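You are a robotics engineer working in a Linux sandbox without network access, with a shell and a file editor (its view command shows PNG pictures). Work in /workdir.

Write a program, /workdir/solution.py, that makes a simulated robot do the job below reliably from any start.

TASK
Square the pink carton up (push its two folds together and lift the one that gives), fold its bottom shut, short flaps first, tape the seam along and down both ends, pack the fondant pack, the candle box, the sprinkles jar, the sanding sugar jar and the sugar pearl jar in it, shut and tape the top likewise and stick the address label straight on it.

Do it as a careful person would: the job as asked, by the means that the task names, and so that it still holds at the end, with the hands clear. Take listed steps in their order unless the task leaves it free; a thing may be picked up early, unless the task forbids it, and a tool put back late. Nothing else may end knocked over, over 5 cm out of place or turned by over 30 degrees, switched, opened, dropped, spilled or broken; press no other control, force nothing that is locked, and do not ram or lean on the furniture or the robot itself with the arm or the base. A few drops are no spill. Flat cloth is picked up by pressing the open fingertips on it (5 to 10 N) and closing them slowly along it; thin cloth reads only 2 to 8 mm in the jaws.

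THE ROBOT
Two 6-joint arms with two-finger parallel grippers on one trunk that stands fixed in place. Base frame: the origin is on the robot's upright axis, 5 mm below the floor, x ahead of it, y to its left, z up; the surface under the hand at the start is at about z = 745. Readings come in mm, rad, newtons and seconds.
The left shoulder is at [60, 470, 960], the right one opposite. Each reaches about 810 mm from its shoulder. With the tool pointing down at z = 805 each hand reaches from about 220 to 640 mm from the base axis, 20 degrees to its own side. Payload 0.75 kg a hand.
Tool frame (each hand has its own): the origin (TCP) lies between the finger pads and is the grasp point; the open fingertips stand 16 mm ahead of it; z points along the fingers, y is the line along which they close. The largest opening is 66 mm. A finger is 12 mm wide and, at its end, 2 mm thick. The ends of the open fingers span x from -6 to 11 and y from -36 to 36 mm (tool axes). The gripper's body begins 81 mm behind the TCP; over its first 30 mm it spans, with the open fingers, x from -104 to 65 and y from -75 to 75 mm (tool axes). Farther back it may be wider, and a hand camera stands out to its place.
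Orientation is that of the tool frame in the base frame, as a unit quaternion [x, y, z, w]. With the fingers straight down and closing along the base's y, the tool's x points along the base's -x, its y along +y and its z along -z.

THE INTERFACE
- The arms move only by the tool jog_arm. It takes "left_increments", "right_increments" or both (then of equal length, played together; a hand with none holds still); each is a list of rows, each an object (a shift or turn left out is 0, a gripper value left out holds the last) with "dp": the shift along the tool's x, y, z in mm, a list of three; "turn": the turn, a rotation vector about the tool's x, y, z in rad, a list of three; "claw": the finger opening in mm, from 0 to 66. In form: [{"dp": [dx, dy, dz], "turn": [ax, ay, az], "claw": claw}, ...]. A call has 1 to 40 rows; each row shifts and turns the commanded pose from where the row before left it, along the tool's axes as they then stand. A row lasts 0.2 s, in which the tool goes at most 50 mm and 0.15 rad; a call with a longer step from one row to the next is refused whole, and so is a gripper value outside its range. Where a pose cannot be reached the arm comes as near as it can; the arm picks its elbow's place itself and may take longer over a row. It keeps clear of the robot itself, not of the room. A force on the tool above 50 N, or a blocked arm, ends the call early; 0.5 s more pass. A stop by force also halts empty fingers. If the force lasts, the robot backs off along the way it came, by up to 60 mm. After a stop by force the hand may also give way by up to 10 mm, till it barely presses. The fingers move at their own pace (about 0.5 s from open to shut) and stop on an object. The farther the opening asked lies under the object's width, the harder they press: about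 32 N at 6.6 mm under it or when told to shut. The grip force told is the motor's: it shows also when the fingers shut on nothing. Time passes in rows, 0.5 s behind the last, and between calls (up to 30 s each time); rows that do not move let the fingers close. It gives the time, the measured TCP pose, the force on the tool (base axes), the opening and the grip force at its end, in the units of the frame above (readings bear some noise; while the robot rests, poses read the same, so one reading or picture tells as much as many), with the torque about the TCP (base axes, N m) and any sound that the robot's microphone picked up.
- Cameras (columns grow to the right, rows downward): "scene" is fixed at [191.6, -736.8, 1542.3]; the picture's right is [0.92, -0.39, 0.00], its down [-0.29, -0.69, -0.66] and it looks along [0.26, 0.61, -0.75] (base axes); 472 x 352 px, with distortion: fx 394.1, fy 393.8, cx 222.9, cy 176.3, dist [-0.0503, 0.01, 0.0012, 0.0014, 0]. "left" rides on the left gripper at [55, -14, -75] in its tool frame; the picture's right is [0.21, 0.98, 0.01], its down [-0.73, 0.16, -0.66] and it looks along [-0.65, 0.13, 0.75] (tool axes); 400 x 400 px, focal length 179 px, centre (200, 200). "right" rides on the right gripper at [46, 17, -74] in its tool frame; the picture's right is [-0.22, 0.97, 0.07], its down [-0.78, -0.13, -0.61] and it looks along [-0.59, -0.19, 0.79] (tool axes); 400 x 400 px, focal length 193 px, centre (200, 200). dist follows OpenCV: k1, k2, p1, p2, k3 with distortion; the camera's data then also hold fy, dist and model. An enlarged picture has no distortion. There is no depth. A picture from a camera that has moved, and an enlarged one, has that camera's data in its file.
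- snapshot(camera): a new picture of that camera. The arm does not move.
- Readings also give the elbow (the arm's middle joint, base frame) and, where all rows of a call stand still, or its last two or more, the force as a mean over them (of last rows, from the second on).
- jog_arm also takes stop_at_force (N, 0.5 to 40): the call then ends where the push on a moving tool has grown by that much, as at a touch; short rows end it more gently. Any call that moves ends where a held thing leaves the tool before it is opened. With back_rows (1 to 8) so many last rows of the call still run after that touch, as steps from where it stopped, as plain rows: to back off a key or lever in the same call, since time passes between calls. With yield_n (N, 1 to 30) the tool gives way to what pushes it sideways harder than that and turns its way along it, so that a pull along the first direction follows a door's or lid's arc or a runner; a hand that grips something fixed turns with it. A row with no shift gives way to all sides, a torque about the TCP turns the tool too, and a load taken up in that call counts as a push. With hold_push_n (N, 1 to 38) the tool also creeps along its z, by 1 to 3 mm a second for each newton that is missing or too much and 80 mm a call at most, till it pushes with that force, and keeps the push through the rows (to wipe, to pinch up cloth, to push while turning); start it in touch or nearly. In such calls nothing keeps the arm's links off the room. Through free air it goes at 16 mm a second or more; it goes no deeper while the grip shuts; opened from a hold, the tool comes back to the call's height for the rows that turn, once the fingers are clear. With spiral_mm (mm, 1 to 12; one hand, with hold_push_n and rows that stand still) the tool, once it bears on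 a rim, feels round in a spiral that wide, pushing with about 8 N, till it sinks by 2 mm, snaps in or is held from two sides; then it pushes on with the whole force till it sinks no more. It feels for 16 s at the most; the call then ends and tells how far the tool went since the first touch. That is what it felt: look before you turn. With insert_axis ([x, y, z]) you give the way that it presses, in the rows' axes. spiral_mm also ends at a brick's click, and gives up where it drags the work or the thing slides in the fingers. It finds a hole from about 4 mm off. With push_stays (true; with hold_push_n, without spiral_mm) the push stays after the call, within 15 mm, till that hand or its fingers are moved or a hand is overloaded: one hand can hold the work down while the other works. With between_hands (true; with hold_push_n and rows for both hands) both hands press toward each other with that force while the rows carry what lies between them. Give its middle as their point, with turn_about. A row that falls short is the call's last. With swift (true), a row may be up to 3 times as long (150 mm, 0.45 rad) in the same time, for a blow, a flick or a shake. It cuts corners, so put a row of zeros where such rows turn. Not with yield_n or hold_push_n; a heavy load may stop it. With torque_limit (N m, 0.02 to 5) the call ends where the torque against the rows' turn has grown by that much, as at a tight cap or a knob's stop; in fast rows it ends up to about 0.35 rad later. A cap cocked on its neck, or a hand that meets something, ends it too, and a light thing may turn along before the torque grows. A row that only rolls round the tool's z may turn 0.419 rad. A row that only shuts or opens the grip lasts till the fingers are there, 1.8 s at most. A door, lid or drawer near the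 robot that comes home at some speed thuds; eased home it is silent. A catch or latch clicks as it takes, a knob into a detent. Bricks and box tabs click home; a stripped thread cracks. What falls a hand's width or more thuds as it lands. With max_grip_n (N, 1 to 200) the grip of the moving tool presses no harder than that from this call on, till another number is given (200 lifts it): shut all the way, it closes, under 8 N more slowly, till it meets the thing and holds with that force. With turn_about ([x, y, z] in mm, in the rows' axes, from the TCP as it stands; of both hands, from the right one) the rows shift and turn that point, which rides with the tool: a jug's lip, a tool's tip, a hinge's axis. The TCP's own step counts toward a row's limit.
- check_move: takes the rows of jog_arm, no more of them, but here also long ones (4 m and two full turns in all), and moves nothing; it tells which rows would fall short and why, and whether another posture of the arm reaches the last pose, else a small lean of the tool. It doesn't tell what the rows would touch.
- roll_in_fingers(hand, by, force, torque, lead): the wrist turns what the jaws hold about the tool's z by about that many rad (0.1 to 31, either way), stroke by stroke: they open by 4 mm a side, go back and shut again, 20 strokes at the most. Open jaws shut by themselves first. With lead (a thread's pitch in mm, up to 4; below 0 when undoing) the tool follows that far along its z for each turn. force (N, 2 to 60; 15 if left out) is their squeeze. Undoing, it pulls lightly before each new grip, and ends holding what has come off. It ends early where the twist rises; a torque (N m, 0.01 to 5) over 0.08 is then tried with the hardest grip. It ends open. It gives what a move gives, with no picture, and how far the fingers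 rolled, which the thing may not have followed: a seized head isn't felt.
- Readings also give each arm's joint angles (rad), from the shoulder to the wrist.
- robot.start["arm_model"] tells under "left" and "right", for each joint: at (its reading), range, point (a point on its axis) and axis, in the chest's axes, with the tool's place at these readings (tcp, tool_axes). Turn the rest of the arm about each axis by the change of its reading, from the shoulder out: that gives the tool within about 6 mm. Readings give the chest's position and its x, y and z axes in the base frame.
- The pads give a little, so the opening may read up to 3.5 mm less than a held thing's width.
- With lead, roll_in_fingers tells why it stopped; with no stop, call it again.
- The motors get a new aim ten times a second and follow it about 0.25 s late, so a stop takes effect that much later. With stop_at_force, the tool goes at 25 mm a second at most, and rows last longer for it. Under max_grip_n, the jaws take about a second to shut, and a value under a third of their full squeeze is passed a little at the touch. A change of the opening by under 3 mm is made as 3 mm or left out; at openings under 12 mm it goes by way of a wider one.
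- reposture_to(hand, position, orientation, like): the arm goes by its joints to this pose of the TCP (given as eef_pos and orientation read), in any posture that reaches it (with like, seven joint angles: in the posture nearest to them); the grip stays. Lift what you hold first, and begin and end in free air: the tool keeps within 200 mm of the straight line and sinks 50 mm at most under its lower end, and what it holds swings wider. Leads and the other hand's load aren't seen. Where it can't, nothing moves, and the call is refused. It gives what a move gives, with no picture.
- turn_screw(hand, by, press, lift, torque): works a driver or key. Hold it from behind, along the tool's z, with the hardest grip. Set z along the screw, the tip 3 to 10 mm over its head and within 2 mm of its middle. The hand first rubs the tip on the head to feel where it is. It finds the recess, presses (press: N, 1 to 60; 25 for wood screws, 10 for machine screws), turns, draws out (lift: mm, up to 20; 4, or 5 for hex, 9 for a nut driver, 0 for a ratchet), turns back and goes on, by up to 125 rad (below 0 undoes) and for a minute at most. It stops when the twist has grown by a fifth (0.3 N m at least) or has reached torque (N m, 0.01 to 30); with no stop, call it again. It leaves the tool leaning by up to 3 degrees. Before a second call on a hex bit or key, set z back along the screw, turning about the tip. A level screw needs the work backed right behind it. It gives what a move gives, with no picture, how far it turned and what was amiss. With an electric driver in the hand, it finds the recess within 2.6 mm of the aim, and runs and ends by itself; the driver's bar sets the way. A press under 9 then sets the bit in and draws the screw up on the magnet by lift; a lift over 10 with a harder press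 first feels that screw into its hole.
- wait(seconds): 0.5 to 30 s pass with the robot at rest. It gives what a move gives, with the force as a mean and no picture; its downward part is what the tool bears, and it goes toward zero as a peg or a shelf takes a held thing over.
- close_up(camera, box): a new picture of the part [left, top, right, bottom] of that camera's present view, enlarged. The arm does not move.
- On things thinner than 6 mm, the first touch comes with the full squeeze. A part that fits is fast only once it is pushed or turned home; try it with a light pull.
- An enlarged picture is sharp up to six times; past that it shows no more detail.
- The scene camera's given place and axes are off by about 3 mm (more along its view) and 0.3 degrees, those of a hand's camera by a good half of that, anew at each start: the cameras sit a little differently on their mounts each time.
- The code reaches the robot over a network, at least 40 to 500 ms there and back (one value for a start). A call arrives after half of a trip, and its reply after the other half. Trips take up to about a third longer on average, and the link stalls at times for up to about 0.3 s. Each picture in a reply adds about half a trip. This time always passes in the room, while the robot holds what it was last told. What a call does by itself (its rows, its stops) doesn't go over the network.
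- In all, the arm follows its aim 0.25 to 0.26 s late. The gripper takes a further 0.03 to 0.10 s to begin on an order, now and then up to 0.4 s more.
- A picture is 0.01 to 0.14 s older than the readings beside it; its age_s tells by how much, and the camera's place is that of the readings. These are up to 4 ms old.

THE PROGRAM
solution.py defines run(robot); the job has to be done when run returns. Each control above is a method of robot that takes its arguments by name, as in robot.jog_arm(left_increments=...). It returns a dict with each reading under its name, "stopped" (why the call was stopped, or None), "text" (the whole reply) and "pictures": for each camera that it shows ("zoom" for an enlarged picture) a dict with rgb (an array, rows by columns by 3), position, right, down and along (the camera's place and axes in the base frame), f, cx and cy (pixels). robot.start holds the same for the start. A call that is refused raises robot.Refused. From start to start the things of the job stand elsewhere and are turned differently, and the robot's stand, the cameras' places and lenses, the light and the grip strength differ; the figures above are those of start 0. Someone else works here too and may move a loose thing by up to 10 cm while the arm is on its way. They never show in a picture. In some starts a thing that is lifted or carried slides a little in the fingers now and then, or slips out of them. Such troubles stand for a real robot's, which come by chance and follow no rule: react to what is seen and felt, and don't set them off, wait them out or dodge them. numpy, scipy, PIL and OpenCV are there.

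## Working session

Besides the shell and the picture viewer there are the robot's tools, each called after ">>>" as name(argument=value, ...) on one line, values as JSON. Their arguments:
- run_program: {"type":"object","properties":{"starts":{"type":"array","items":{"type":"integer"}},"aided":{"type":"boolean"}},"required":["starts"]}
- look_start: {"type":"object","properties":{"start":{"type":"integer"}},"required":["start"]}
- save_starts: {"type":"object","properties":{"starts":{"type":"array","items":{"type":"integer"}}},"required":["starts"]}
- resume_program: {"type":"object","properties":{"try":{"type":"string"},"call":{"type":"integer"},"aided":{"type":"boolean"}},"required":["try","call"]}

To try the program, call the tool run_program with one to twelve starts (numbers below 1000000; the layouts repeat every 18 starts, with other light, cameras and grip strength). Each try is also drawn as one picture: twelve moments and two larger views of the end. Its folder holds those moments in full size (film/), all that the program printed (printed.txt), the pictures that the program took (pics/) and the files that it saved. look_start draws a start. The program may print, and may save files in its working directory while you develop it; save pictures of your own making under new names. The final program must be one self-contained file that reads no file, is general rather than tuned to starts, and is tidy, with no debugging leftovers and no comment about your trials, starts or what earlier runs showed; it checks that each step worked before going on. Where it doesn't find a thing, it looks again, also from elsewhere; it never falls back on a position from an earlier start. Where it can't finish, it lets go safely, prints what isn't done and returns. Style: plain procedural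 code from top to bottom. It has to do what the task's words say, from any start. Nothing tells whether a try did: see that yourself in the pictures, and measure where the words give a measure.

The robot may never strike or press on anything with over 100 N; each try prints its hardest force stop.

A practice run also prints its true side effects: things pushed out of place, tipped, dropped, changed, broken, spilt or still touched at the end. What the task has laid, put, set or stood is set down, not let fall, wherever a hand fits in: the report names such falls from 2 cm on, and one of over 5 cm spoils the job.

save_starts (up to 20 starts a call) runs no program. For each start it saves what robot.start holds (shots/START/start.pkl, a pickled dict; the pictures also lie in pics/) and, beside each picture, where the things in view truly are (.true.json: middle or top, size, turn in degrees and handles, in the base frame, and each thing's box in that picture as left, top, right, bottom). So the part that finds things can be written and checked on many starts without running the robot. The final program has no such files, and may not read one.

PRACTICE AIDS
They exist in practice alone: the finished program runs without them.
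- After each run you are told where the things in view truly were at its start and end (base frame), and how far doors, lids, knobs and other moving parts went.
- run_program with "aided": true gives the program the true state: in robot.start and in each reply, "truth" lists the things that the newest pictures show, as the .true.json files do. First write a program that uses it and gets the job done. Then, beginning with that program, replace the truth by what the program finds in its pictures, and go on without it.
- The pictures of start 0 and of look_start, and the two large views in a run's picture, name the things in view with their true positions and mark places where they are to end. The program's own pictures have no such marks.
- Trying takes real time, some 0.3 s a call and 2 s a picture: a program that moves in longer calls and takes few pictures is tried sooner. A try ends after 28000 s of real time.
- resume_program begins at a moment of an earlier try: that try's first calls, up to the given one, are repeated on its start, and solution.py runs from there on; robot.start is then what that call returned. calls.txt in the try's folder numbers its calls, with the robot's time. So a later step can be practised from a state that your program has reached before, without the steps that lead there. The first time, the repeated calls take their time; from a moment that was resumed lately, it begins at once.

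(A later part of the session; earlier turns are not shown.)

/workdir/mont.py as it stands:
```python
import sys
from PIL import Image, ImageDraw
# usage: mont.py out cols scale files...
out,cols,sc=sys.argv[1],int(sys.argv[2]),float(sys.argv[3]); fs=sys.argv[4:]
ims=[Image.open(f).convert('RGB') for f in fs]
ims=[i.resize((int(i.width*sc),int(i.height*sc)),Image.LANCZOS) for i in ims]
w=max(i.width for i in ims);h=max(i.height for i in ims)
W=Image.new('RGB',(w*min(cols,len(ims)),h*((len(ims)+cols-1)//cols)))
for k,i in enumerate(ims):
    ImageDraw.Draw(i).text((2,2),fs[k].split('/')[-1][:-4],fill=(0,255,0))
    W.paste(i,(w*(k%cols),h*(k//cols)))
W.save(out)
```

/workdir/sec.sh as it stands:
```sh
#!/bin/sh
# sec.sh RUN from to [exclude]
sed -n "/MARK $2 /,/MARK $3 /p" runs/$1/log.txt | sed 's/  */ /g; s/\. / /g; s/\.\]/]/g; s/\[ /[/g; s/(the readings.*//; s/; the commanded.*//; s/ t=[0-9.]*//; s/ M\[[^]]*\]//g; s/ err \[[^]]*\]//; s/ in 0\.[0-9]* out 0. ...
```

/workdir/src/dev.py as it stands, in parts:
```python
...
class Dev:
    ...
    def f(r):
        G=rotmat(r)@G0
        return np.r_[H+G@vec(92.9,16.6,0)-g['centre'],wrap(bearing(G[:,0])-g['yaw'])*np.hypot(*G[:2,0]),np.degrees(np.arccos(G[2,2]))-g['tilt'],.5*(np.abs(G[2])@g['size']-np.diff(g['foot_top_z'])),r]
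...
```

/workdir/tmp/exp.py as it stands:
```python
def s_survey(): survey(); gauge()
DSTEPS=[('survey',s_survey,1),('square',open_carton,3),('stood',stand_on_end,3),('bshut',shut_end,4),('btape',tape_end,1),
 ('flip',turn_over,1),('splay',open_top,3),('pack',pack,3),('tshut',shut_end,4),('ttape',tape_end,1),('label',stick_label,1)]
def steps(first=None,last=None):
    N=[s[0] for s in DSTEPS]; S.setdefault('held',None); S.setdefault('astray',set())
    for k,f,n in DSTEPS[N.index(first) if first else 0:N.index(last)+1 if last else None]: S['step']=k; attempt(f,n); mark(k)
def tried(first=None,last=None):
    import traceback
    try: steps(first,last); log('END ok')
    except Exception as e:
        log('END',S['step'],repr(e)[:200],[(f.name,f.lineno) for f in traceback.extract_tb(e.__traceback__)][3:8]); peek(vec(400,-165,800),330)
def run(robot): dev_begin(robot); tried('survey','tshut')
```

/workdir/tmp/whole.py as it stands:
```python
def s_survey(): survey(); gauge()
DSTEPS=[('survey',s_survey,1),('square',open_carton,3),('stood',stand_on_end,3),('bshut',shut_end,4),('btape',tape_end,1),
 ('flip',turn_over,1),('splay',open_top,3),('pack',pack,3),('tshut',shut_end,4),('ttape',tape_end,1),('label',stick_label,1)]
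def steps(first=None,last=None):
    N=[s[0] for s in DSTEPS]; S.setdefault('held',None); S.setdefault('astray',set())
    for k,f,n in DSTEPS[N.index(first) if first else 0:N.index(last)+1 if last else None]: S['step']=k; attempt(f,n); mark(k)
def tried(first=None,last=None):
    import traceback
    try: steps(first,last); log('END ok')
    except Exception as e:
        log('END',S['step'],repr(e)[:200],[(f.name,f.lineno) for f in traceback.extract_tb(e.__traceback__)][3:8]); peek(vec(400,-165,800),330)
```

>>> run_program(starts=[129,132,134], aided=true)

```text
start 129: the program ran to its end; ended at 1069 s after 569 calls; force stops 0; side effects: order carton back top is still touched; picture: runs/159_start129/film.png
truly, at the start (base frame, mm): pink carton middle [387.0, -174.0, 737.0], turned -60.0 degrees; fondant pack middle [299.0, 43.0, 752.0], turned 70.0 degrees; pink carton inside top [348.0, -196.0, 814.0], turned -60.0 degrees; candle box middle [336.0, 198.0, 748.0], turned -94.0 degrees; sprinkles jar middle [394.0, 181.0, 772.0], turned 176.0 degrees; sanding sugar jar middle [403.0, 18.0, 772.0], turned 20.0 degrees; sugar pearl jar middle [532.0, -29.0, 772.0], turned 3.0 degrees; address label middle [538.0, 110.0, 811.0], turned -71.0 degrees; pink carton left bottom flap middle [296.0, -186.0, 744.0], turned to 0.0 degrees (shut 90.0, open 0.0); pink carton left wall middle [369.0, -143.0, 744.0], turned to 2.0 degrees (shut 90.0, open 0.0); pink carton front bottom flap middle [310.0, -218.0, 737.0], turned to 0.0 degrees (shut 90.0, open 0.0); pink carton left top flap middle [443.0, -101.0, 744.0], turned to 0.0 degrees (shut 90.0, open 0.0); pink carton front top flap middle [464.0, -129.0, 737.0], turned to 0.0 degrees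 (shut 90.0, open 0.0); pink carton back bottom flap middle [385.0, -348.0, 747.0], turned to 0.0 degrees (shut 90.0, open 0.0); pink carton back wall middle [462.0, -304.0, 747.0], turned to 178.0 degrees (shut 90.0, open 0.0); pink carton back top flap middle [539.0, -259.0, 747.0], turned to 0.0 degrees (shut 90.0, open 0.0)
truly, at the end (base frame, mm): pink carton middle [392.0, -246.0, 788.0], turned 163.0 degrees; candle box middle [413.0, -186.0, 784.0], turned -108.0 degrees; sprinkles jar middle [467.0, -220.0, 779.0], turned -172.0 degrees; sanding sugar jar middle [488.0, -158.0, 779.0], turned 32.0 degrees; address label middle [538.0, 110.0, 811.0], turned -71.0 degrees; pink carton right top flap middle [345.0, -153.0, 835.0], turned to 89.7 degrees (shut 90.0, open 0.0); pink carton right wall middle [309.0, -141.0, 788.0], turned to 91.6 degrees (shut 90.0, open 0.0); pink carton back top flap middle [429.0, -137.0, 839.0], turned to 89.9 degrees (shut 90.0, open 0.0); pink carton front top flap middle [400.0, -219.0, 864.0], turned to 48.9 degrees (shut 90.0, open 0.0); pink carton back wall middle [440.0, -100.0, 788.0], turned to 88.4 degrees (shut 90.0, open 0.0); pink carton left top flap middle [487.0, -194.0, 835.0], turned to 89.7 degrees (shut 90.0, open 0.0); pink carton left bottom flap middle [487.0, -194.0, 741.0], turned to 89.7 degrees (shut 90.0, open 0.0); pink carton left wall middle [523.0, -206.0, 788.0], turned to 91.6 degrees (shut 90.0, open 0.0); label feeder middle [562.0, 119.0, 773.0], turned -71.0 degrees; blue tape gun middle [492.0, -596.0, 765.0], turned 51.0 degrees; leaflet middle [770.0, -181.0, 868.0], turned -86.0 degrees
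truly, parts that move: pink carton left bottom flap turns from 90 (shut) to 0 (open) degrees: 0 at the start, 0 to 106.4 on the way, 89.7 at the end; pink carton left wall turns from 90 (shut) to 0 (open) degrees: 2 at the start, 2 to 135 on the way, 91.6 at the end; pink carton front bottom flap turns from 90 (shut) to 0 (open) degrees: 0 at the start, -1.5 to 90.3 on the way, 90 at the end; pink carton left top flap turns from 90 (shut) to 0 (open) degrees: 0 at the start, -92.4 to 104.6 on the way, 89.7 at the end; pink carton front top flap turns from 90 (shut) to 0 (open) degrees: 0 at the start, -100 to 90.2 on the way, 48.9 at the end; pink carton back bottom flap turns from 90 (shut) to 0 (open) degrees: 0 at the start, -0.8 to 90.4 on the way, 90 at the end; pink carton back wall turns from 90 (shut) to 0 (open) degrees: 178 at the start, 45 to 178 on the way, 88.4 at the end; pink carton back top flap turns from 90 (shut) to 0 (open) degrees: 0 at the start, -105.9 to 89.9 on the way, 89.9 at the end

start 132: the program ran to its end; ended at 920 s after 512 calls; force stops 0; side effects: order carton back top is still touched; picture: runs/159_start132/film.png
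truly, at the start (base frame, mm): pink carton middle [432.0, -75.0, 740.0], turned -91.0 degrees; fondant pack middle [306.0, 216.0, 754.0], turned 5.0 degrees; pink carton inside top [387.0, -74.0, 817.0], turned -91.0 degrees; candle box middle [445.0, 246.0, 751.0], turned 86.0 degrees; sprinkles jar middle [333.0, 128.0, 772.0], turned -109.0 degrees; sanding sugar jar middle [458.0, 92.0, 772.0], turned 113.0 degrees; sugar pearl jar middle [368.0, 320.0, 772.0], turned 46.0 degrees; address label middle [582.0, 206.0, 813.0], turned -80.0 degrees; pink carton front bottom flap middle [343.0, -73.0, 740.0], turned to 0.0 degrees (shut 90.0, open 0.0); pink carton left bottom flap middle [348.0, -38.0, 747.0], turned to 0.0 degrees (shut 90.0, open 0.0); pink carton back bottom flap middle [339.0, -223.0, 749.0], turned to 0.0 degrees (shut 90.0, open 0.0); pink carton left wall middle [433.0, -40.0, 747.0], turned to 2.0 degrees (shut 90.0, open 0.0); pink carton back wall middle [428.0, -225.0, 749.0], turned to 178.0 degrees (shut 90.0, open 0.0); label feeder middle [608.0, 210.0, 776.0], turned -80.0 degrees; pink carton left top flap middle [518.0, -42.0, 747.0], turned to 0.0 degrees (shut 90.0, open 0.0); pink carton front top flap middle [521.0, -77.0, 740.0], turned to 0.0 degrees (shut 90.0, open 0.0)
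truly, at the end (base frame, mm): pink carton middle [404.0, -246.0, 791.0], turned 164.0 degrees; candle box middle [425.0, -178.0, 785.0], turned 74.0 degrees; sprinkles jar middle [472.0, -224.0, 779.0], turned -61.0 degrees; sanding sugar jar middle [493.0, -150.0, 779.0], turned 157.0 degrees; address label middle [582.0, 206.0, 813.0], turned -80.0 degrees; pink carton right top flap middle [353.0, -151.0, 837.0], turned to 90.0 degrees (shut 90.0, open 0.0); pink carton right wall middle [316.0, -141.0, 791.0], turned to 89.1 degrees (shut 90.0, open 0.0); pink carton back top flap middle [434.0, -134.0, 841.0], turned to 90.3 degrees (shut 90.0, open 0.0); pink carton back wall middle [444.0, -98.0, 791.0], turned to 90.9 degrees (shut 90.0, open 0.0); pink carton front top flap middle [412.0, -219.0, 867.0], turned to 48.2 degrees (shut 90.0, open 0.0); pink carton left top flap middle [495.0, -193.0, 837.0], turned to 90.0 degrees (shut 90.0, open 0.0); pink carton left bottom flap middle [495.0, -193.0, 744.0], turned to 89.7 degrees (shut 90.0, open 0.0); pink carton left wall middle [531.0, -203.0, 791.0], turned to 89.1 degrees (shut 90.0, open 0.0); blue tape gun middle [607.0, -423.0, 767.0], turned 27.0 degrees; label feeder middle [608.0, 210.0, 776.0], turned -80.0 degrees; leaflet middle [783.0, -64.0, 871.0], turned -82.0 degrees
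truly, parts that move: pink carton front bottom flap turns from 90 (shut) to 0 (open) degrees: 0 at the start, -1.1 to 90.4 on the way, 90 at the end; pink carton left bottom flap turns from 90 (shut) to 0 (open) degrees: 0 at the start, 0 to 106.1 on the way, 89.7 at the end; pink carton back bottom flap turns from 90 (shut) to 0 (open) degrees: 0 at the start, -0.7 to 90.3 on the way, 90 at the end; pink carton left wall turns from 90 (shut) to 0 (open) degrees: 2 at the start, 2 to 135 on the way, 89.1 at the end; pink carton back wall turns from 90 (shut) to 0 (open) degrees: 178 at the start, 45 to 178 on the way, 90.9 at the end; pink carton left top flap turns from 90 (shut) to 0 (open) degrees: 0 at the start, -92.8 to 108 on the way, 90 at the end; pink carton front top flap turns from 90 (shut) to 0 (open) degrees: 0 at the start, -102.7 to 90.3 on the way, 48.2 at the end; pink carton back top flap turns from 90 (shut) to 0 (open) degrees: 0 at the start, -113.7 to 90.3 on the way, 90.3 at the end

start 134: the program ran to its end; ended at 1089 s after 653 calls; force stops 0; side effects: order carton back top is still touched; picture: runs/159_start134/film.png
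truly, at the start (base frame, mm): fondant pack middle [339.0, -40.0, 760.0], turned -94.0 degrees; pink carton inside top [484.0, -271.0, 821.0], turned -98.0 degrees; candle box middle [327.0, 94.0, 755.0], turned 73.0 degrees; sprinkles jar middle [426.0, 39.0, 780.0], turned 176.0 degrees; sanding sugar jar middle [406.0, -61.0, 780.0], turned -87.0 degrees; sugar pearl jar middle [475.0, 134.0, 780.0], turned 33.0 degrees; address label middle [574.0, -16.0, 818.0], turned -116.0 degrees; pink carton back bottom flap middle [419.0, -413.0, 754.0], turned to 0.0 degrees (shut 90.0, open 0.0); pink carton front bottom flap middle [440.0, -265.0, 745.0], turned to 0.0 degrees (shut 90.0, open 0.0); pink carton left bottom flap middle [448.0, -231.0, 751.0], turned to 0.0 degrees (shut 90.0, open 0.0); pink carton back wall middle [507.0, -426.0, 754.0], turned to 178.0 degrees (shut 90.0, open 0.0); pink carton left wall middle [533.0, -242.0, 751.0], turned to 2.0 degrees (shut 90.0, open 0.0); label feeder middle [597.0, -27.0, 780.0], turned -116.0 degrees; pink carton left top flap middle [617.0, -254.0, 751.0], turned to 0.0 degrees (shut 90.0, open 0.0); pink carton back top flap middle [595.0, -438.0, 754.0], turned to 0.0 degrees (shut 90.0, open 0.0); pink carton front top flap middle [616.0, -289.0, 745.0], turned to 0.0 degrees (shut 90.0, open 0.0)
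truly, at the end (base frame, mm): pink carton middle [394.0, -240.0, 795.0], turned 165.0 degrees; candle box middle [416.0, -177.0, 792.0], turned 74.0 degrees; sprinkles jar middle [468.0, -209.0, 787.0], turned -149.0 degrees; sanding sugar jar middle [489.0, -146.0, 787.0], turned -55.0 degrees; address label middle [574.0, -16.0, 818.0], turned -116.0 degrees; pink carton right top flap middle [346.0, -149.0, 842.0], turned to 90.0 degrees (shut 90.0, open 0.0); pink carton right wall middle [309.0, -137.0, 795.0], turned to 92.4 degrees (shut 90.0, open 0.0); pink carton back top flap middle [430.0, -130.0, 846.0], turned to 90.3 degrees (shut 90.0, open 0.0); pink carton front top flap middle [402.0, -212.0, 871.0], turned to 48.8 degrees (shut 90.0, open 0.0); pink carton back wall middle [440.0, -93.0, 795.0], turned to 87.6 degrees (shut 90.0, open 0.0); pink carton left top flap middle [489.0, -184.0, 842.0], turned to 90.0 degrees (shut 90.0, open 0.0); pink carton left bottom flap middle [489.0, -184.0, 748.0], turned to 89.7 degrees (shut 90.0, open 0.0); pink carton left wall middle [525.0, -195.0, 795.0], turned to 92.3 degrees (shut 90.0, open 0.0); label feeder middle [597.0, -27.0, 780.0], turned -116.0 degrees; blue tape gun middle [485.0, -666.0, 772.0], turned -37.0 degrees
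truly, parts that move: pink carton back bottom flap turns from 90 (shut) to 0 (open) degrees: 0 at the start, -0.3 to 90.3 on the way, 90 at the end; pink carton front bottom flap turns from 90 (shut) to 0 (open) degrees: 0 at the start, -0.6 to 90.3 on the way, 90 at the end; pink carton left bottom flap turns from 90 (shut) to 0 (open) degrees: 0 at the start, -0.6 to 106.7 on the way, 89.7 at the end; pink carton back wall turns from 90 (shut) to 0 (open) degrees: 178 at the start, 45 to 178 on the way, 87.6 at the end; pink carton left wall turns from 90 (shut) to 0 (open) degrees: 2 at the start, 2 to 135 on the way, 92.3 at the end; pink carton left top flap turns from 90 (shut) to 0 (open) degrees: 0 at the start, -95.4 to 102.7 on the way, 90 at the end; pink carton back top flap turns from 90 (shut) to 0 (open) degrees: 0 at the start, -109.4 to 90.3 on the way, 90.3 at the end; pink carton front top flap turns from 90 (shut) to 0 (open) degrees: 0 at the start, -100.6 to 90.3 on the way, 48.8 at the end
```

```bash
cd /workdir && D=runs/158_start132; ls $D; awk '$2>1005 && $2<1135' $D/calls.txt | sed 's/ s jog_arm/j/; s/ s snapshot/S/; s/ s reposture_to/R/' | tr '\n' ';'; echo; grep -c . $D/calls.txt; python3 - <<'E'
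import glob
D='/workdir/runs/158_start132'
calls=[l.split() for l in open(D+'/calls.txt') if 'snapshot' in l or 'close_up' in l]
fs=sorted(glob.glob(D+'/pics/*.png'),key=lambda f:int(f.split('/')[-1].split('_')[0]))[3:]
print(len(calls),len(fs))
print(' '.join(f"{c[0]}:{f.split('/')[-1][:-4]}" for c,f in zip(calls,fs) if 1005<float(c[1])<1135))
E
```

```text
calls.txt
film
film.png
pics
printed.txt
solution.py
583 1005.2R;584 1008.1j;585 1010.0j;586 1013.5j;587 1016.4j;588 1016.6S;589 1016.9S;590 1017.2S;591 1017.7S;592 1019.6j;593 1021.3j;594 1021.5S;595 1021.8S;596 1022.1S;597 1025.1j;598 1030.8j;599 1033.0j;600 1034.9j;601 1035.1S;602 1035.4S;603 1035.7S;604 1040.7j;605 1046.3j;606 1049.4j;607 1051.3j;608 1051.5S;609 1051.8S;610 1052.1S;611 1054.3j;612 1060.5j;613 1063.2j;614 1065.3j;615 1065.5S;616 1065.8S;617 1066.1S;618 1071.1j;619 1077.1j;620 1080.2j;621 1082.1j;622 1082.3S;623 1082.6S;624 1082.9S;625 1087.9j;626 1091.4j;627 1094.5j;628 1098.1j;629 1099.9j;630 1101.6j;631 1106.7j;632 1110.2j;633 1111.1R;634 1112.0R;635 1114.5j;636 1117.9j;637 1122.8j;638 1123.7j;639 1125.7j;640 1125.8S;641 1126.2S;642 1126.5S;643 1131.5j;644 1134.2j;
766
265 265
588:624_left 589:625_right 590:626_scene 591:627_right 594:630_left 595:631_right 596:632_scene 601:637_left 602:638_right 603:639_scene 608:644_left 609:645_right 610:646_scene 615:651_left 616:652_right 617:653_scene 622:658_left 623:659_right 624:660_scene 640:676_left 641:677_right 642:678_scene
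```

```bash
cd /workdir && D=runs/158_start132/pics; python3 mont.py tmp/a.png 6 0.7 $D/630_left.png $D/631_right.png $D/632_scene.png $D/637_left.png $D/638_right.png $D/639_scene.png $D/644_left.png $D/645_right.png $D/646_scene.png $D/651_left.png $D/652_right.png $D/653_scene.png $D/658_left.png $D/659_right.png $D/660_scene.png $D/676_left.png $D/677_right.png $D/678_scene.png; sh sec.sh 159_start132 pack tshut
```

```text
MARK pack call 472 t 825.1 08:52:00
[476] carton [419 -224 -16 91 -50 -59 -45 -52] 88 in 0.76 out 0.02 
[476] TRUE fbf=90 rbf=90 btf=-58 ftf=-51 ltf=-46 rtf=-50 bw=92 rw=88 carton:[398 -300 791] y163
[483] carton [420 -169 -16 92 -50 -59 -46 -51] 88 in 0.76 out 0.02 
[483] TRUE fbf=90 rbf=90 btf=-58 ftf=-51 ltf=-46 rtf=-50 bw=92 rw=88 carton:[399 -245 791] y163
[490] carton [421 -170 -16 92 -51 -7 -46 -11] 88 in 0.75 out 0.02 
[490] TRUE fbf=90 rbf=90 btf=-7 ftf=-11 ltf=-46 rtf=-50 bw=92 rw=88 carton:[399 -245 791] y163
 tips l[-107 17 45] F[7 -7 -0] r[62 -9 -19] F[-3 2 12]
 tips l[-108 18 45] F[-1 2 -0] r[118 -2 -18] F[3 2 18]
MARK far call 495 t 875.6 08:52:47
 tips l[-58 32 -0] F[-1 6 13] r[120 -4 -17] F[1 -3 16]
MARK fork call 500 t 891.2 08:53:11
[503] | l p[369 -119 871] e[6 0 3] F[0 8 13] w48.4 | r p[341 -221 853] e[2 6 3] F[-4 -4 7] w65.9
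MARK right call 503 t 901.0 08:53:24
[504] | l p[375 -86 840] e[15 7 -3] F[0 15 14] w65.0 | r p[341 -221 852] e[3 7 2] F[-3 -3 7] w65.9
MARK out call 506 t 908.5 08:53:35
[509] carton [424 -168 -17 92 90 9 85 91] 89 in 0.88 out 0.03 
[509] TRUE lbf=90 btf=7 ftf=90 ltf=90 rtf=90 bw=91 lw=89 rw=89 carton:[404 -246 791] y164
[511] crease | l p[346 -117 855] e[-1 0 -1] F[-4 14 11] w0.0 | r p[343 -217 831] e[2 2 -3] F[-6 -5 12] w65.9
MARK tshut call 512 t 920.4 08:53:51
```

View /workdir/tmp/a.png

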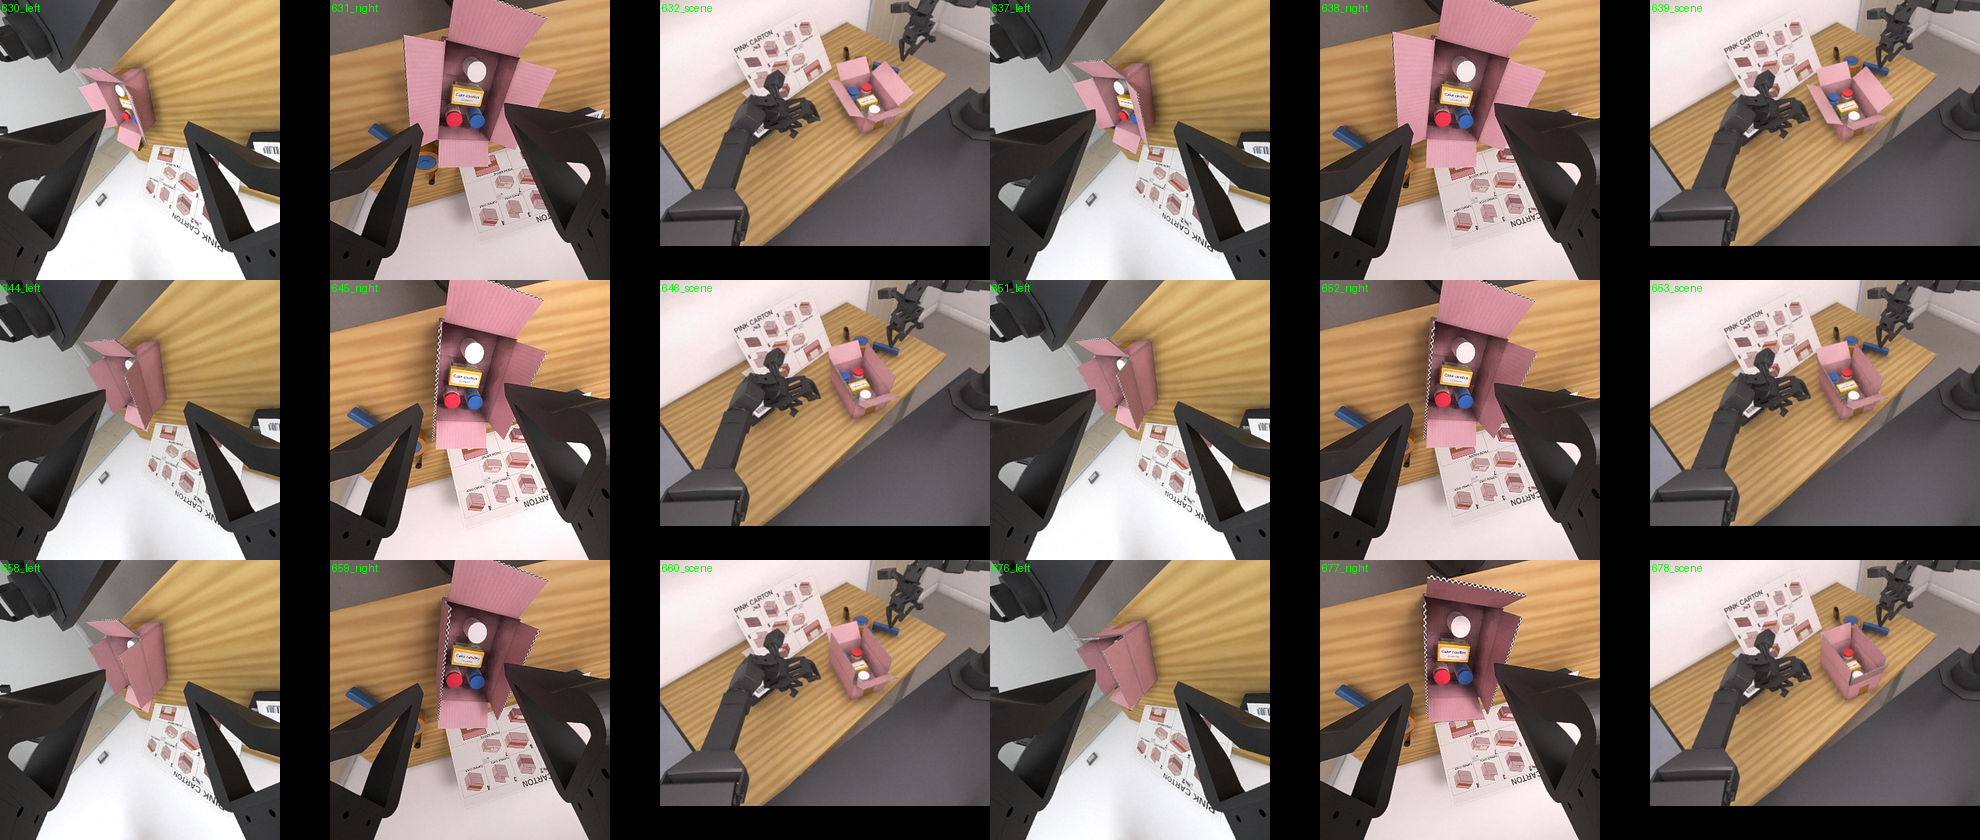

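```bash
cd /workdir; grep -n "def restate" -A22 src/base.py; grep -n "def take_stock" -A12 src/base.py; grep -n "def begin" -A22 src/base.py; cat mk.sh
```

```text
334:def restate(hand):
335-    """Give the robot the commanded pose outright: rows only add to it, and it is changed unasked near the robot."""
336-    p, R = S["command"][hand]
337-    before = S["aim"][hand] + S["lead"][hand] - joints(hand) #dev
338-    try:
339-        S["reading"] = S["robot"].reposture_to(hand=hand, position=(p - S["base"][hand]).tolist(),
340-                                               orientation=Rotation.from_matrix(R).as_quat().tolist(),
341-                                               like=list(S["reading"][hand + "_joint angles"]))
342-        S["astray"].discard(hand)
343-    except S["robot"].Refused as e:
344-        log('refused', e)
345-    log(f"[{S['robot'].n}] restate", hand, (1000 * before).astype(int), (1000 * (S["aim"][hand] + S["lead"][hand] - joints(hand))).astype(int))
346-
347-
348-def take_stock(hand, line=None):
349-    """Note where a stop has left the commanded pose: on the rows' line as far as the tool got, or else at the tool."""
350-    p, R = read_pose(hand)
351-    places = [] if line else [(p, R)]
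352-    for (p0, R0), (p1, R1) in zip(line, line[1:]) if line else []:
353-        t = np.clip(np.dot(p - p0, p1 - p0) / max(np.dot(p1 - p0, p1 - p0), 1e-9), 0, 1)
354-        places.append((p0 + t * (p1 - p0), R0 @ rotmat(t * rotvec(R0.T @ R1))))
355-    S["command"][hand] = min(places, key=lambda place: np.linalg.norm(place[0] - p))
356-    q = joints_for(hand, *S["command"][hand], joints(hand) - S["offset"][hand])
348:def take_stock(hand, line=None):
349-    """Note where a stop has left the commanded pose: on the rows' line as far as the tool got, or else at the tool."""
350-    p, R = read_pose(hand)
351-    places = [] if line else [(p, R)]
352-    for (p0, R0), (p1, R1) in zip(line, line[1:]) if line else []:
353-        t = np.clip(np.dot(p - p0, p1 - p0) / max(np.dot(p1 - p0, p1 - p0), 1e-9), 0, 1)
354-        places.append((p0 + t * (p1 - p0), R0 @ rotmat(t * rotvec(R0.T @ R1))))
355-    S["command"][hand] = min(places, key=lambda place: np.linalg.norm(place[0] - p))
356-    q = joints_for(hand, *S["command"][hand], joints(hand) - S["offset"][hand])
357-    S["aim"][hand] = joints(hand)
358-    S["lead"][hand] = np.zeros(6) if q is None else q + S["offset"][hand] - joints(hand)
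359-    S["push"][hand], S["sense"][hand] = np.zeros(6), np.zeros(6)
360-
383:def begin(robot, reading):
384-    S.clear()
385-    S.update(robot=robot, reading=reading, held=None, astray=set(), command={}, base={hand: np.zeros(3) for hand in HANDS})
386-    for key in STATE + ("trim", "offset"):
387-        S[key] = {hand: np.zeros(6) for hand in HANDS}
388-    for hand in HANDS:
389-        take_stock(hand)
390-        restate(hand)
#!/bin/bash
# usage: mk.sh parts... < experiment
cd /workdir; cat > tmp/exp.py; (for p in "$@"; do cat src/$p.py; done; cat src/dev.py tmp/exp.py; cat <<'F'

_run=run
def run(robot):
    import traceback
    try: _run(robot)
    except Exception as e:
        log('EXC',repr(e)[:300],[(f.name,f.lineno) for f in traceback.extract_tb(e.__traceback__)][1:],traceback.extract_tb(e.__traceback__)[1].line[:80])
F
) > solution.py; python3 -m py_compile solution.py
```

```bash
cd /workdir && ls && wc -l src/*.py && cat all.sh && cat ed.py
```

```text
__pycache__
all.sh
dry.py
dryall.sh
ed.py
lg.sh
lgs.sh
mk.sh
mont.py
ov.sh
pics
pk.sh
pp.py
rec.py
runs
sec.sh
shots
show.sh
solution.py
src
start0
strip.py
sum.sh
tmp
tools.py
tp.sh
vt.py
   390 src/base.py
   198 src/base_old.py
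    92 src/carton.py
   191 src/dev.py
    19 src/dev0.py
   251 src/flaps.py
    34 src/flip.py
   299 src/goods.py
    78 src/label.py
   269 src/open.py
    61 src/room.py
    57 src/run.py
   165 src/see.py
    94 src/survey.py
   250 src/tape.py
   233 src/things.py
  2681 total
#!/bin/bash
(cat /workdir/tmp/whole.py; cat) | /workdir/mk.sh base room see survey things carton goods flaps open tape flip label run
def sub(f,*pairs):
    p=f'/workdir/src/{f}.py' if '.' not in f else '/workdir/'+f; s=open(p).read()
    for a,b in zip(pairs[::2],pairs[1::2]):
        if a not in s: print('MISSING in',f,':',a[:70])
        s=s.replace(a,b)
    open(p,'w').write(s)
def redo(f,name,text):
    import re
    p=f'/workdir/src/{f}.py'; s=open(p).read(); m=re.search(r'^def '+name+r'\(.*?(?=^\n\n\S|\Z)',s,re.S|re.M)
    open(p,'w').write(s[:m.start()]+text.strip('\n')+'\n'+s[m.end():] if text else s[:m.start()].rstrip('\n')+'\n'+s[m.end():])
```

```bash
cd /workdir && cat src/flaps.py
```

```text
# ---------------------------------------------------------------- the flaps

def flap_hinge(box, flap):
    """The way out of the carton at an upper flap, the way along its hinge, the hinge's middle and its length."""
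    C, a, m = box
    return {"near": (-a, m, C - 111.5 * a - 3.5 * UP, 146), "far": (a, m, C + 111.5 * a - 3.5 * UP, 146),
            "left": (m, a, C + 76.5 * m, 220), "right": (-m, a, C - 76.5 * m, 220)}[flap]


def on_flap(box, flap, angle, radius, R, along=0.0, face=1, press=0.0, claw=0, finger=0):
    """A way point with the fingertips on a flap that is folded in by `angle`, on its outer (1) or inner (-1) face.

    `along` is the place along the hinge, ahead or to the left; `finger` picks one fingertip of an open hand."""
    out, side, hinge, _ = flap_hinge(box, flap)
    s, c = np.sin(np.radians(angle)), np.cos(np.radians(angle))
    normal = face * (c * out + s * UP)
    tip = hinge + along * side + radius * (c * UP - s * out) + 3 * normal
    return way(tip - R @ vec(0, finger * (claw / 2 + 1), TIP), R, claw, -press * normal)


def raised(point, by):
    return dict(point, p=point["p"] + (by * UP if np.isscalar(by) else by), push=None)


def pushing(point, push):
    return dict(point, push=np.r_[push, 0, 0, 0])


def slant(direction, pitch):
    return unit(direction) * np.cos(np.radians(pitch)) - UP * np.sin(np.radians(pitch))


def hooked(direction):
    """Tool axes that slant down in that direction with one finger above the other, so that its pad faces downward."""
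    return aim(slant(direction, 48), x=np.cross(UP, direction))


def set_carton(within=9, aside=0):
    """Draw the standing carton by its right flap to the work place, or so far to the right of it."""
    goal = S["work"] - (0, aside, 0)
    for attempt in range(6):
        box = C, a, m = see_carton()
        shift_by, turn_by = (goal - C) * (1, 1, 0), wrap(S["yaw"] - bearing(a))
        if max(np.linalg.norm(shift_by), 2.6 * abs(turn_by)) < within + 1.5 * attempt:
            return box
        fold, swing = min(S["standing"][7], 0), []
        p = C - 76.5 * m + 55 * spin(a, -fold) @ UP
        for t in np.linspace(0, 1, 6):
            Q = spin(UP, turn_by * t)
            swing.append(way(C + shift_by * t + Q @ (p - C), Q @ spin(a, -fold) @ aim((0.3 * (Q @ a)[0] + fold / 80) * a - UP, x=-a)))
        before, after = [raised(point, -65 * point["R"][:, 2]) for point in (swing[0], swing[-1])]
        travel(right=onto("right", dict(before, claw=60), *swing))
        move(right=[swing[0], way(claw=0), way()] + swing + [way(), way(claw=40), way(), after], speed=80, turn=0.08)
        stand_back(["right"])
        S["standing"][:3] = *goal[:2], S["yaw"]
    raise Failed("the carton could not be set in its place")


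def splay(flap):
    """Bend an upper flap outward with one hand, while the other one holds the carton by a short flap."""
    box = _, a, m = carton_box()
    hand, other = HANDS if flap in ("left", "near") else HANDS[::-1]
    held, most = "far" if flap == "near" else "near", 100 if flap in HANDS else 85
    out, _, _, length = flap_hinge(box, flap)
    R = {"left": aim(0.4 * a - m - UP, x=-UP), "right": aim(0.6 * m - UP, x=-UP)}
    arc = [on_flap(box, flap, angle, radius, R[hand], -50 * (flap in HANDS), -1, press) for angle, radius, press in
           ((25, 70, 0), (10, 55, 0), (-0.3 * most, 48, 2), (-0.6 * most, 48, 3),
            (-0.8 * most, 48, 4), (-most, 48, 5), (-0.5 * most, 52, 0))]
    angle = S["standing"][4 + FLAPS.index(held)]
    if angle > -15:
        grip = on_flap(box, held, angle, 48, aim(-0.8 * SIDE[other] * m - UP, x=-SIDE[other] * m), 15 * SIDE[other], 0, 0, 40)
        off = raised(grip, -70 * grip["R"][:, 2])
    else:
        grip, off = on_flap(box, held, angle, 14, R[other], face=-1), on_flap(box, held, 15, 70, R[other])
    travel(**{hand: [onto(hand, raised(arc[0], 45), *arc), arc[0]], other: [onto(other, raised(off, 30), grip), off]})
    move(**{other: [grip, way(claw=0), way()]}, speed=80)
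    move(**{hand: arc[1:-1], other: [pushing(way(), -press * out * length / 220) for press in (3.5, 3.5, 2.5, 1.5)]}, speed=70)
    rep(); peek(carton_box()[0], 240)
    move(**{hand: [arc[-1], raised(arc[-1], 70)], other: [way(), way(claw=off["claw"]), off, raised(off, 30)]}, speed=100)
    S["folds"][FLAPS.index(flap)] = -0.5 * most
    stand_back()


def open_top():
    """Bend all four upper flaps outward till they stay clear of the gripper."""
    for _ in range(10):
        set_carton()
        upright = [flap for flap in ("left", "right", "near", "far") if S["standing"][4 + FLAPS.index(flap)] > -30]
        if not upright:
            return
        splay(upright[0])
    raise Failed("the top flaps do not stay open")


def erect():
    """Set the carton in its place, and stand the long flaps up if they lean outward."""
    for beyond in (10, 22, 34, None):
        box = _, _, m = set_carton(9 if S["height"] > 150 else 14)
        if beyond is None or (S["standing"][[5, 7]] > (-13, -24)).all():
            return box
        arcs = {hand: [on_flap(box, hand, angle, radius, aim(-SIDE[hand] * m - 0.45 * UP, x=-UP), press=press, claw=50)
                       for angle, radius, press in ((-75, 100, 0), (-55, 55, 1), (-25, 55, 3), (beyond, 55, 4), (-40, 60, 0))]
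                for hand in HANDS}
        travel(**{hand: [onto(hand, raised(arc[0], 90), *arc), arc[0]] for hand, arc in arcs.items()})
        move(**{hand: arc[1:] + [raised(arc[-1], 130)] for hand, arc in arcs.items()}, speed=70)
        S["folds"][[1, 3]] = -12
        stand_back()


def fold_far_flap():
    """Hold the carton by its near flap, draw the far one in, and take that end's edge between the right fingers."""
    box = _, a, m = S["box"] = erect()
    start, R = min(S["standing"][4], S["standing"][6], 0) - 5, aim(-0.8 * m - UP, x=-m)
    gather = ((start - 20, 65 - start / 2, 0), (start, 58, 0.5), (0, 55, 1))
    hold = [on_flap(box, "near", angle, radius, R, 15, 1, press, 50, 1) for angle, radius, press in gather]
    hold.append(on_flap(box, "near", 3, 55, R, 15))
    pull = [on_flap(box, "far", angle, radius, aim(np.interp(angle, (-40, 75), (0.5, 0)) * m - UP, x=m), -8, 1, press, 50, 1)
            for angle, radius, press in gather + ((25, 58, 2), (50, 58, 3), (80, 54, 4), (110, 50, 4))]
    travel(left=[onto("left", raised(hold[0], 50), *hold), hold[0]], right=[onto("right", raised(pull[0], 50), *pull), pull[0]])
    move(left=hold[1:] + [way()] * 3, right=pull[1:3], speed=60)
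    move(left=[pushing(hold[-1], press * a) for press in (2, 2.5, 1.5, 0)], right=pull[3:], speed=60)
    tips(); peek(carton_box()[0], 240)
    move(right=[raised(pull[-1], 80), astride(12, 66, 56), astride(14, 0, 56)], speed=80)
    if S["height"] > 150:
        move(right=[astride(16, -30, 60, 4), astride(8, -30, 19, 4)] + [astride(8, -30, 19, 4)] * 10, speed=60)
        tips(); peek(carton_box()[0], 240)
        move(right=[astride(16, -26, 48), astride(20, -16, 48, 1)], speed=40)      # nearly level, the flap keeps the carton square
    else:
        move(right=[astride(16, -20, 60, 12), astride(20, -20, 48, 12)], speed=60)
    tips(); peek(carton_box()[0], 240); mark('far')
    travel(left=[way(claw=40), way(), way(hold[-1]["p"] - 60 * R[:, 2])])


def astride(inside, height, claw, press=0):
    """A way point with one of the right fingers outside the far wall and the other over the far flap."""
    C, a, m = S["box"]
    return way(C + (111.5 - inside) * a + (height + TIP - 3.5) * UP, aim(-UP, x=m), claw, -press * UP)


def fork(angle, radius, along, ahead, down, roll=0, claw=66):
    """A way point with one of the left fingers on the near flap and the other one outside the left flap."""
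    C, a, _ = S["box"]
    line = slant(a, np.interp(C[0] + S["height"], (450, 490), (34, 24)))      # steeper where the arms' platform is near
    R = spin(line, roll) @ aim(line, x=-UP)
    return pushing(on_flap(S["box"], "near", angle, radius, R, along, claw=claw, finger=-1), ahead * a - down * UP)


def rolled_fork():
    """Way points that fold the left flap halfway with the outer finger, so that it keeps the far flap down."""
    return [fork(95, 47, along, 0, 10, roll, claw)
            for along, roll, claw in ((22, 0, 66), (30, 15, 66), (30, 50, 66), (30, 75, 56), (30, 85, 50))]


def fold_near_flap():
    """Push the near flap in. The far one cannot be creased far in over the goods, so there it is held down."""
    aside = np.clip(38 - S["standing"][5], 30, 54)
    push = [fork(*step) for step in ((-25, 65, aside, 0, 0), (0, 62, aside, 2, 0), (25, 62, aside - 3, 3.5, 1),
                                     (50, 62, aside / 2 + 11, 3.5, 2), (75, 56, 25, 2, 4), (94, 48, 23, 1, 12))]
    travel(left=[onto("left", raised(push[0], 60), *push), push[0]])
    move(left=push[1:], speed=60)
    if S["height"] < 150:
        press_on("left", rolled_fork(), speed=40)
        move(left=pushing(way(), -10 * UP))
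    else:
        move(left=fork(94, 48, 15, 1, 14), speed=40)
    tips(); peek(S["box"][0], 240); mark('fork')
    move(right=[astride(16, -20, 60), astride(16, 10, 60), astride(16, 90, 60)], speed=80)


def fold_right_flap():
    """Fold the right flap over the short ones, and draw the left hand out as it comes down.

    The upper finger ends on the flap and the lower one at the wall, where it keeps the carton from sliding."""
    box = _, a, m = S["box"]
    arc = [on_flap(box, "right", angle, radius, hooked(m), -62, 1, press, 66, 1) for angle, radius, press in
           ((-35, 62, 0), (0, 53, 2), (25, 48, 4), (50, 42, 5), (65, 39, 6), (75, 39, 8), (90, 42, 12))]
    travel(right=[onto("right", raised(arc[0], 70), *arc), arc[0]])
    if S["height"] < 150:
        move(right=arc[1:-2], speed=60)
        rep(); peek(carton_box()[0], 240); mark('right')
        move(left=rolled_fork()[::-1], speed=40)
    else:       # the empty carton slides easily
        move(right=arc[1:-2], left=[pushing(way(), -back * m - 14 * UP) for back in (2, 3.5, 4, 3)], speed=60)
    rep(); peek(carton_box()[0], 240)
    p = aimed("left")[0]
    move(left=[way(p + 3 * UP - 15 * a, claw=66), way(p - 50 * a + 10 * UP), way(p - 75 * a + 28 * UP)], right=arc[-2:], speed=60)
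    travel(left=way(aimed("left")[0] + 60 * UP + 40 * m))
    S["folds"] = vec(90, 0, 90, 90)
    mark('out')


def fold_left_flap():
    box = _, a, _ = locate_carton()
    if S["standing"][[4, 6]].min() < 55:
        raise Failed("the short flaps did not stay under the long ones")
    start = S["standing"][5]
    fold = [on_flap(box, "left", angle, 58, hooked(spin(UP, -40) @ a), -80, 1, press) for angle, press in
            zip(np.r_[start - 35, np.linspace(start, 90, 5)], (0, 1, 3, 4, 5, 8))]
    travel(left=[onto("left", raised(fold[0], 70), *fold), fold[0]])
    move(left=fold[1:], speed=60)
    rep('crease')


def hold_seam(beyond):
    """Set the left finger so far beyond the seam that its pad holds both long flaps; the right hand holds them meanwhile."""
    S["folds"] = vec(90, 90, 90, 50)
    box = _, a, _ = see_carton()
    both = [on_flap(box, "right", angle, 46, aim(-UP, x=-a), 10, 1, press, 66, -1)
            for angle, press in ((15, 0), (45, 2), (70, 5), (90, 14))]
    travel(right=[onto("right", raised(both[0], 70), *both), both[0]])
    move(right=both[1:], speed=60)
    S["folds"][:] = 90
    box = _, a, _ = locate_carton()
    hold = on_flap(box, "left", 90, 76.5 + beyond, hooked(spin(UP, -40) @ a), -88, 1, 12, 66, 1)
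    travel(left=[way(), way(aimed("left")[0] + 35 * UP - 5 * a), raised(hold, 60 * UP - 14 * a), raised(hold, 20 * UP - 10 * a)], speed=80)
    travel(left=raised(hold, 10), speed=40)
    move(left=[raised(hold, 0), hold, hold], speed=40)
    rep('hold'); peek(carton_box()[0], 240)
    travel(right=[way(), raised(both[-1], 100)])


def shut_end():
    """Fold the upper flaps, the short ones first, and leave the left hand on the left one."""
    fold_far_flap()
    fold_near_flap()
    fold_right_flap()
    fold_left_flap()
    travel(right=[way()] + [way(aimed("right")[0] + up * UP - back * S["box"][2]) for up, back in ((30, 30), (90, 120))])


def hold_shut():
    """Get both long flaps under the left finger."""
    beyond = 7
    for _ in range(4):
        hold_seam(beyond)
        see_carton()
        left, right = S["standing"][[5, 7]]
        if min(left, right) > 70:
            return stand_back(["right"])
        beyond += 4 * np.sign(left - right)
        lift_left_hand()
        S["folds"] = vec(90, 50, 90, 50)
        fold_left_flap()
    raise Failed("the long flaps could not be held shut")


def lift_left_hand():
    p, (_, a, m) = aimed("left")[0], carton_box()
    travel(left=[way(), way(p + 25 * UP - 25 * a), way(p + 110 * UP - 40 * a + 60 * m)])
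```

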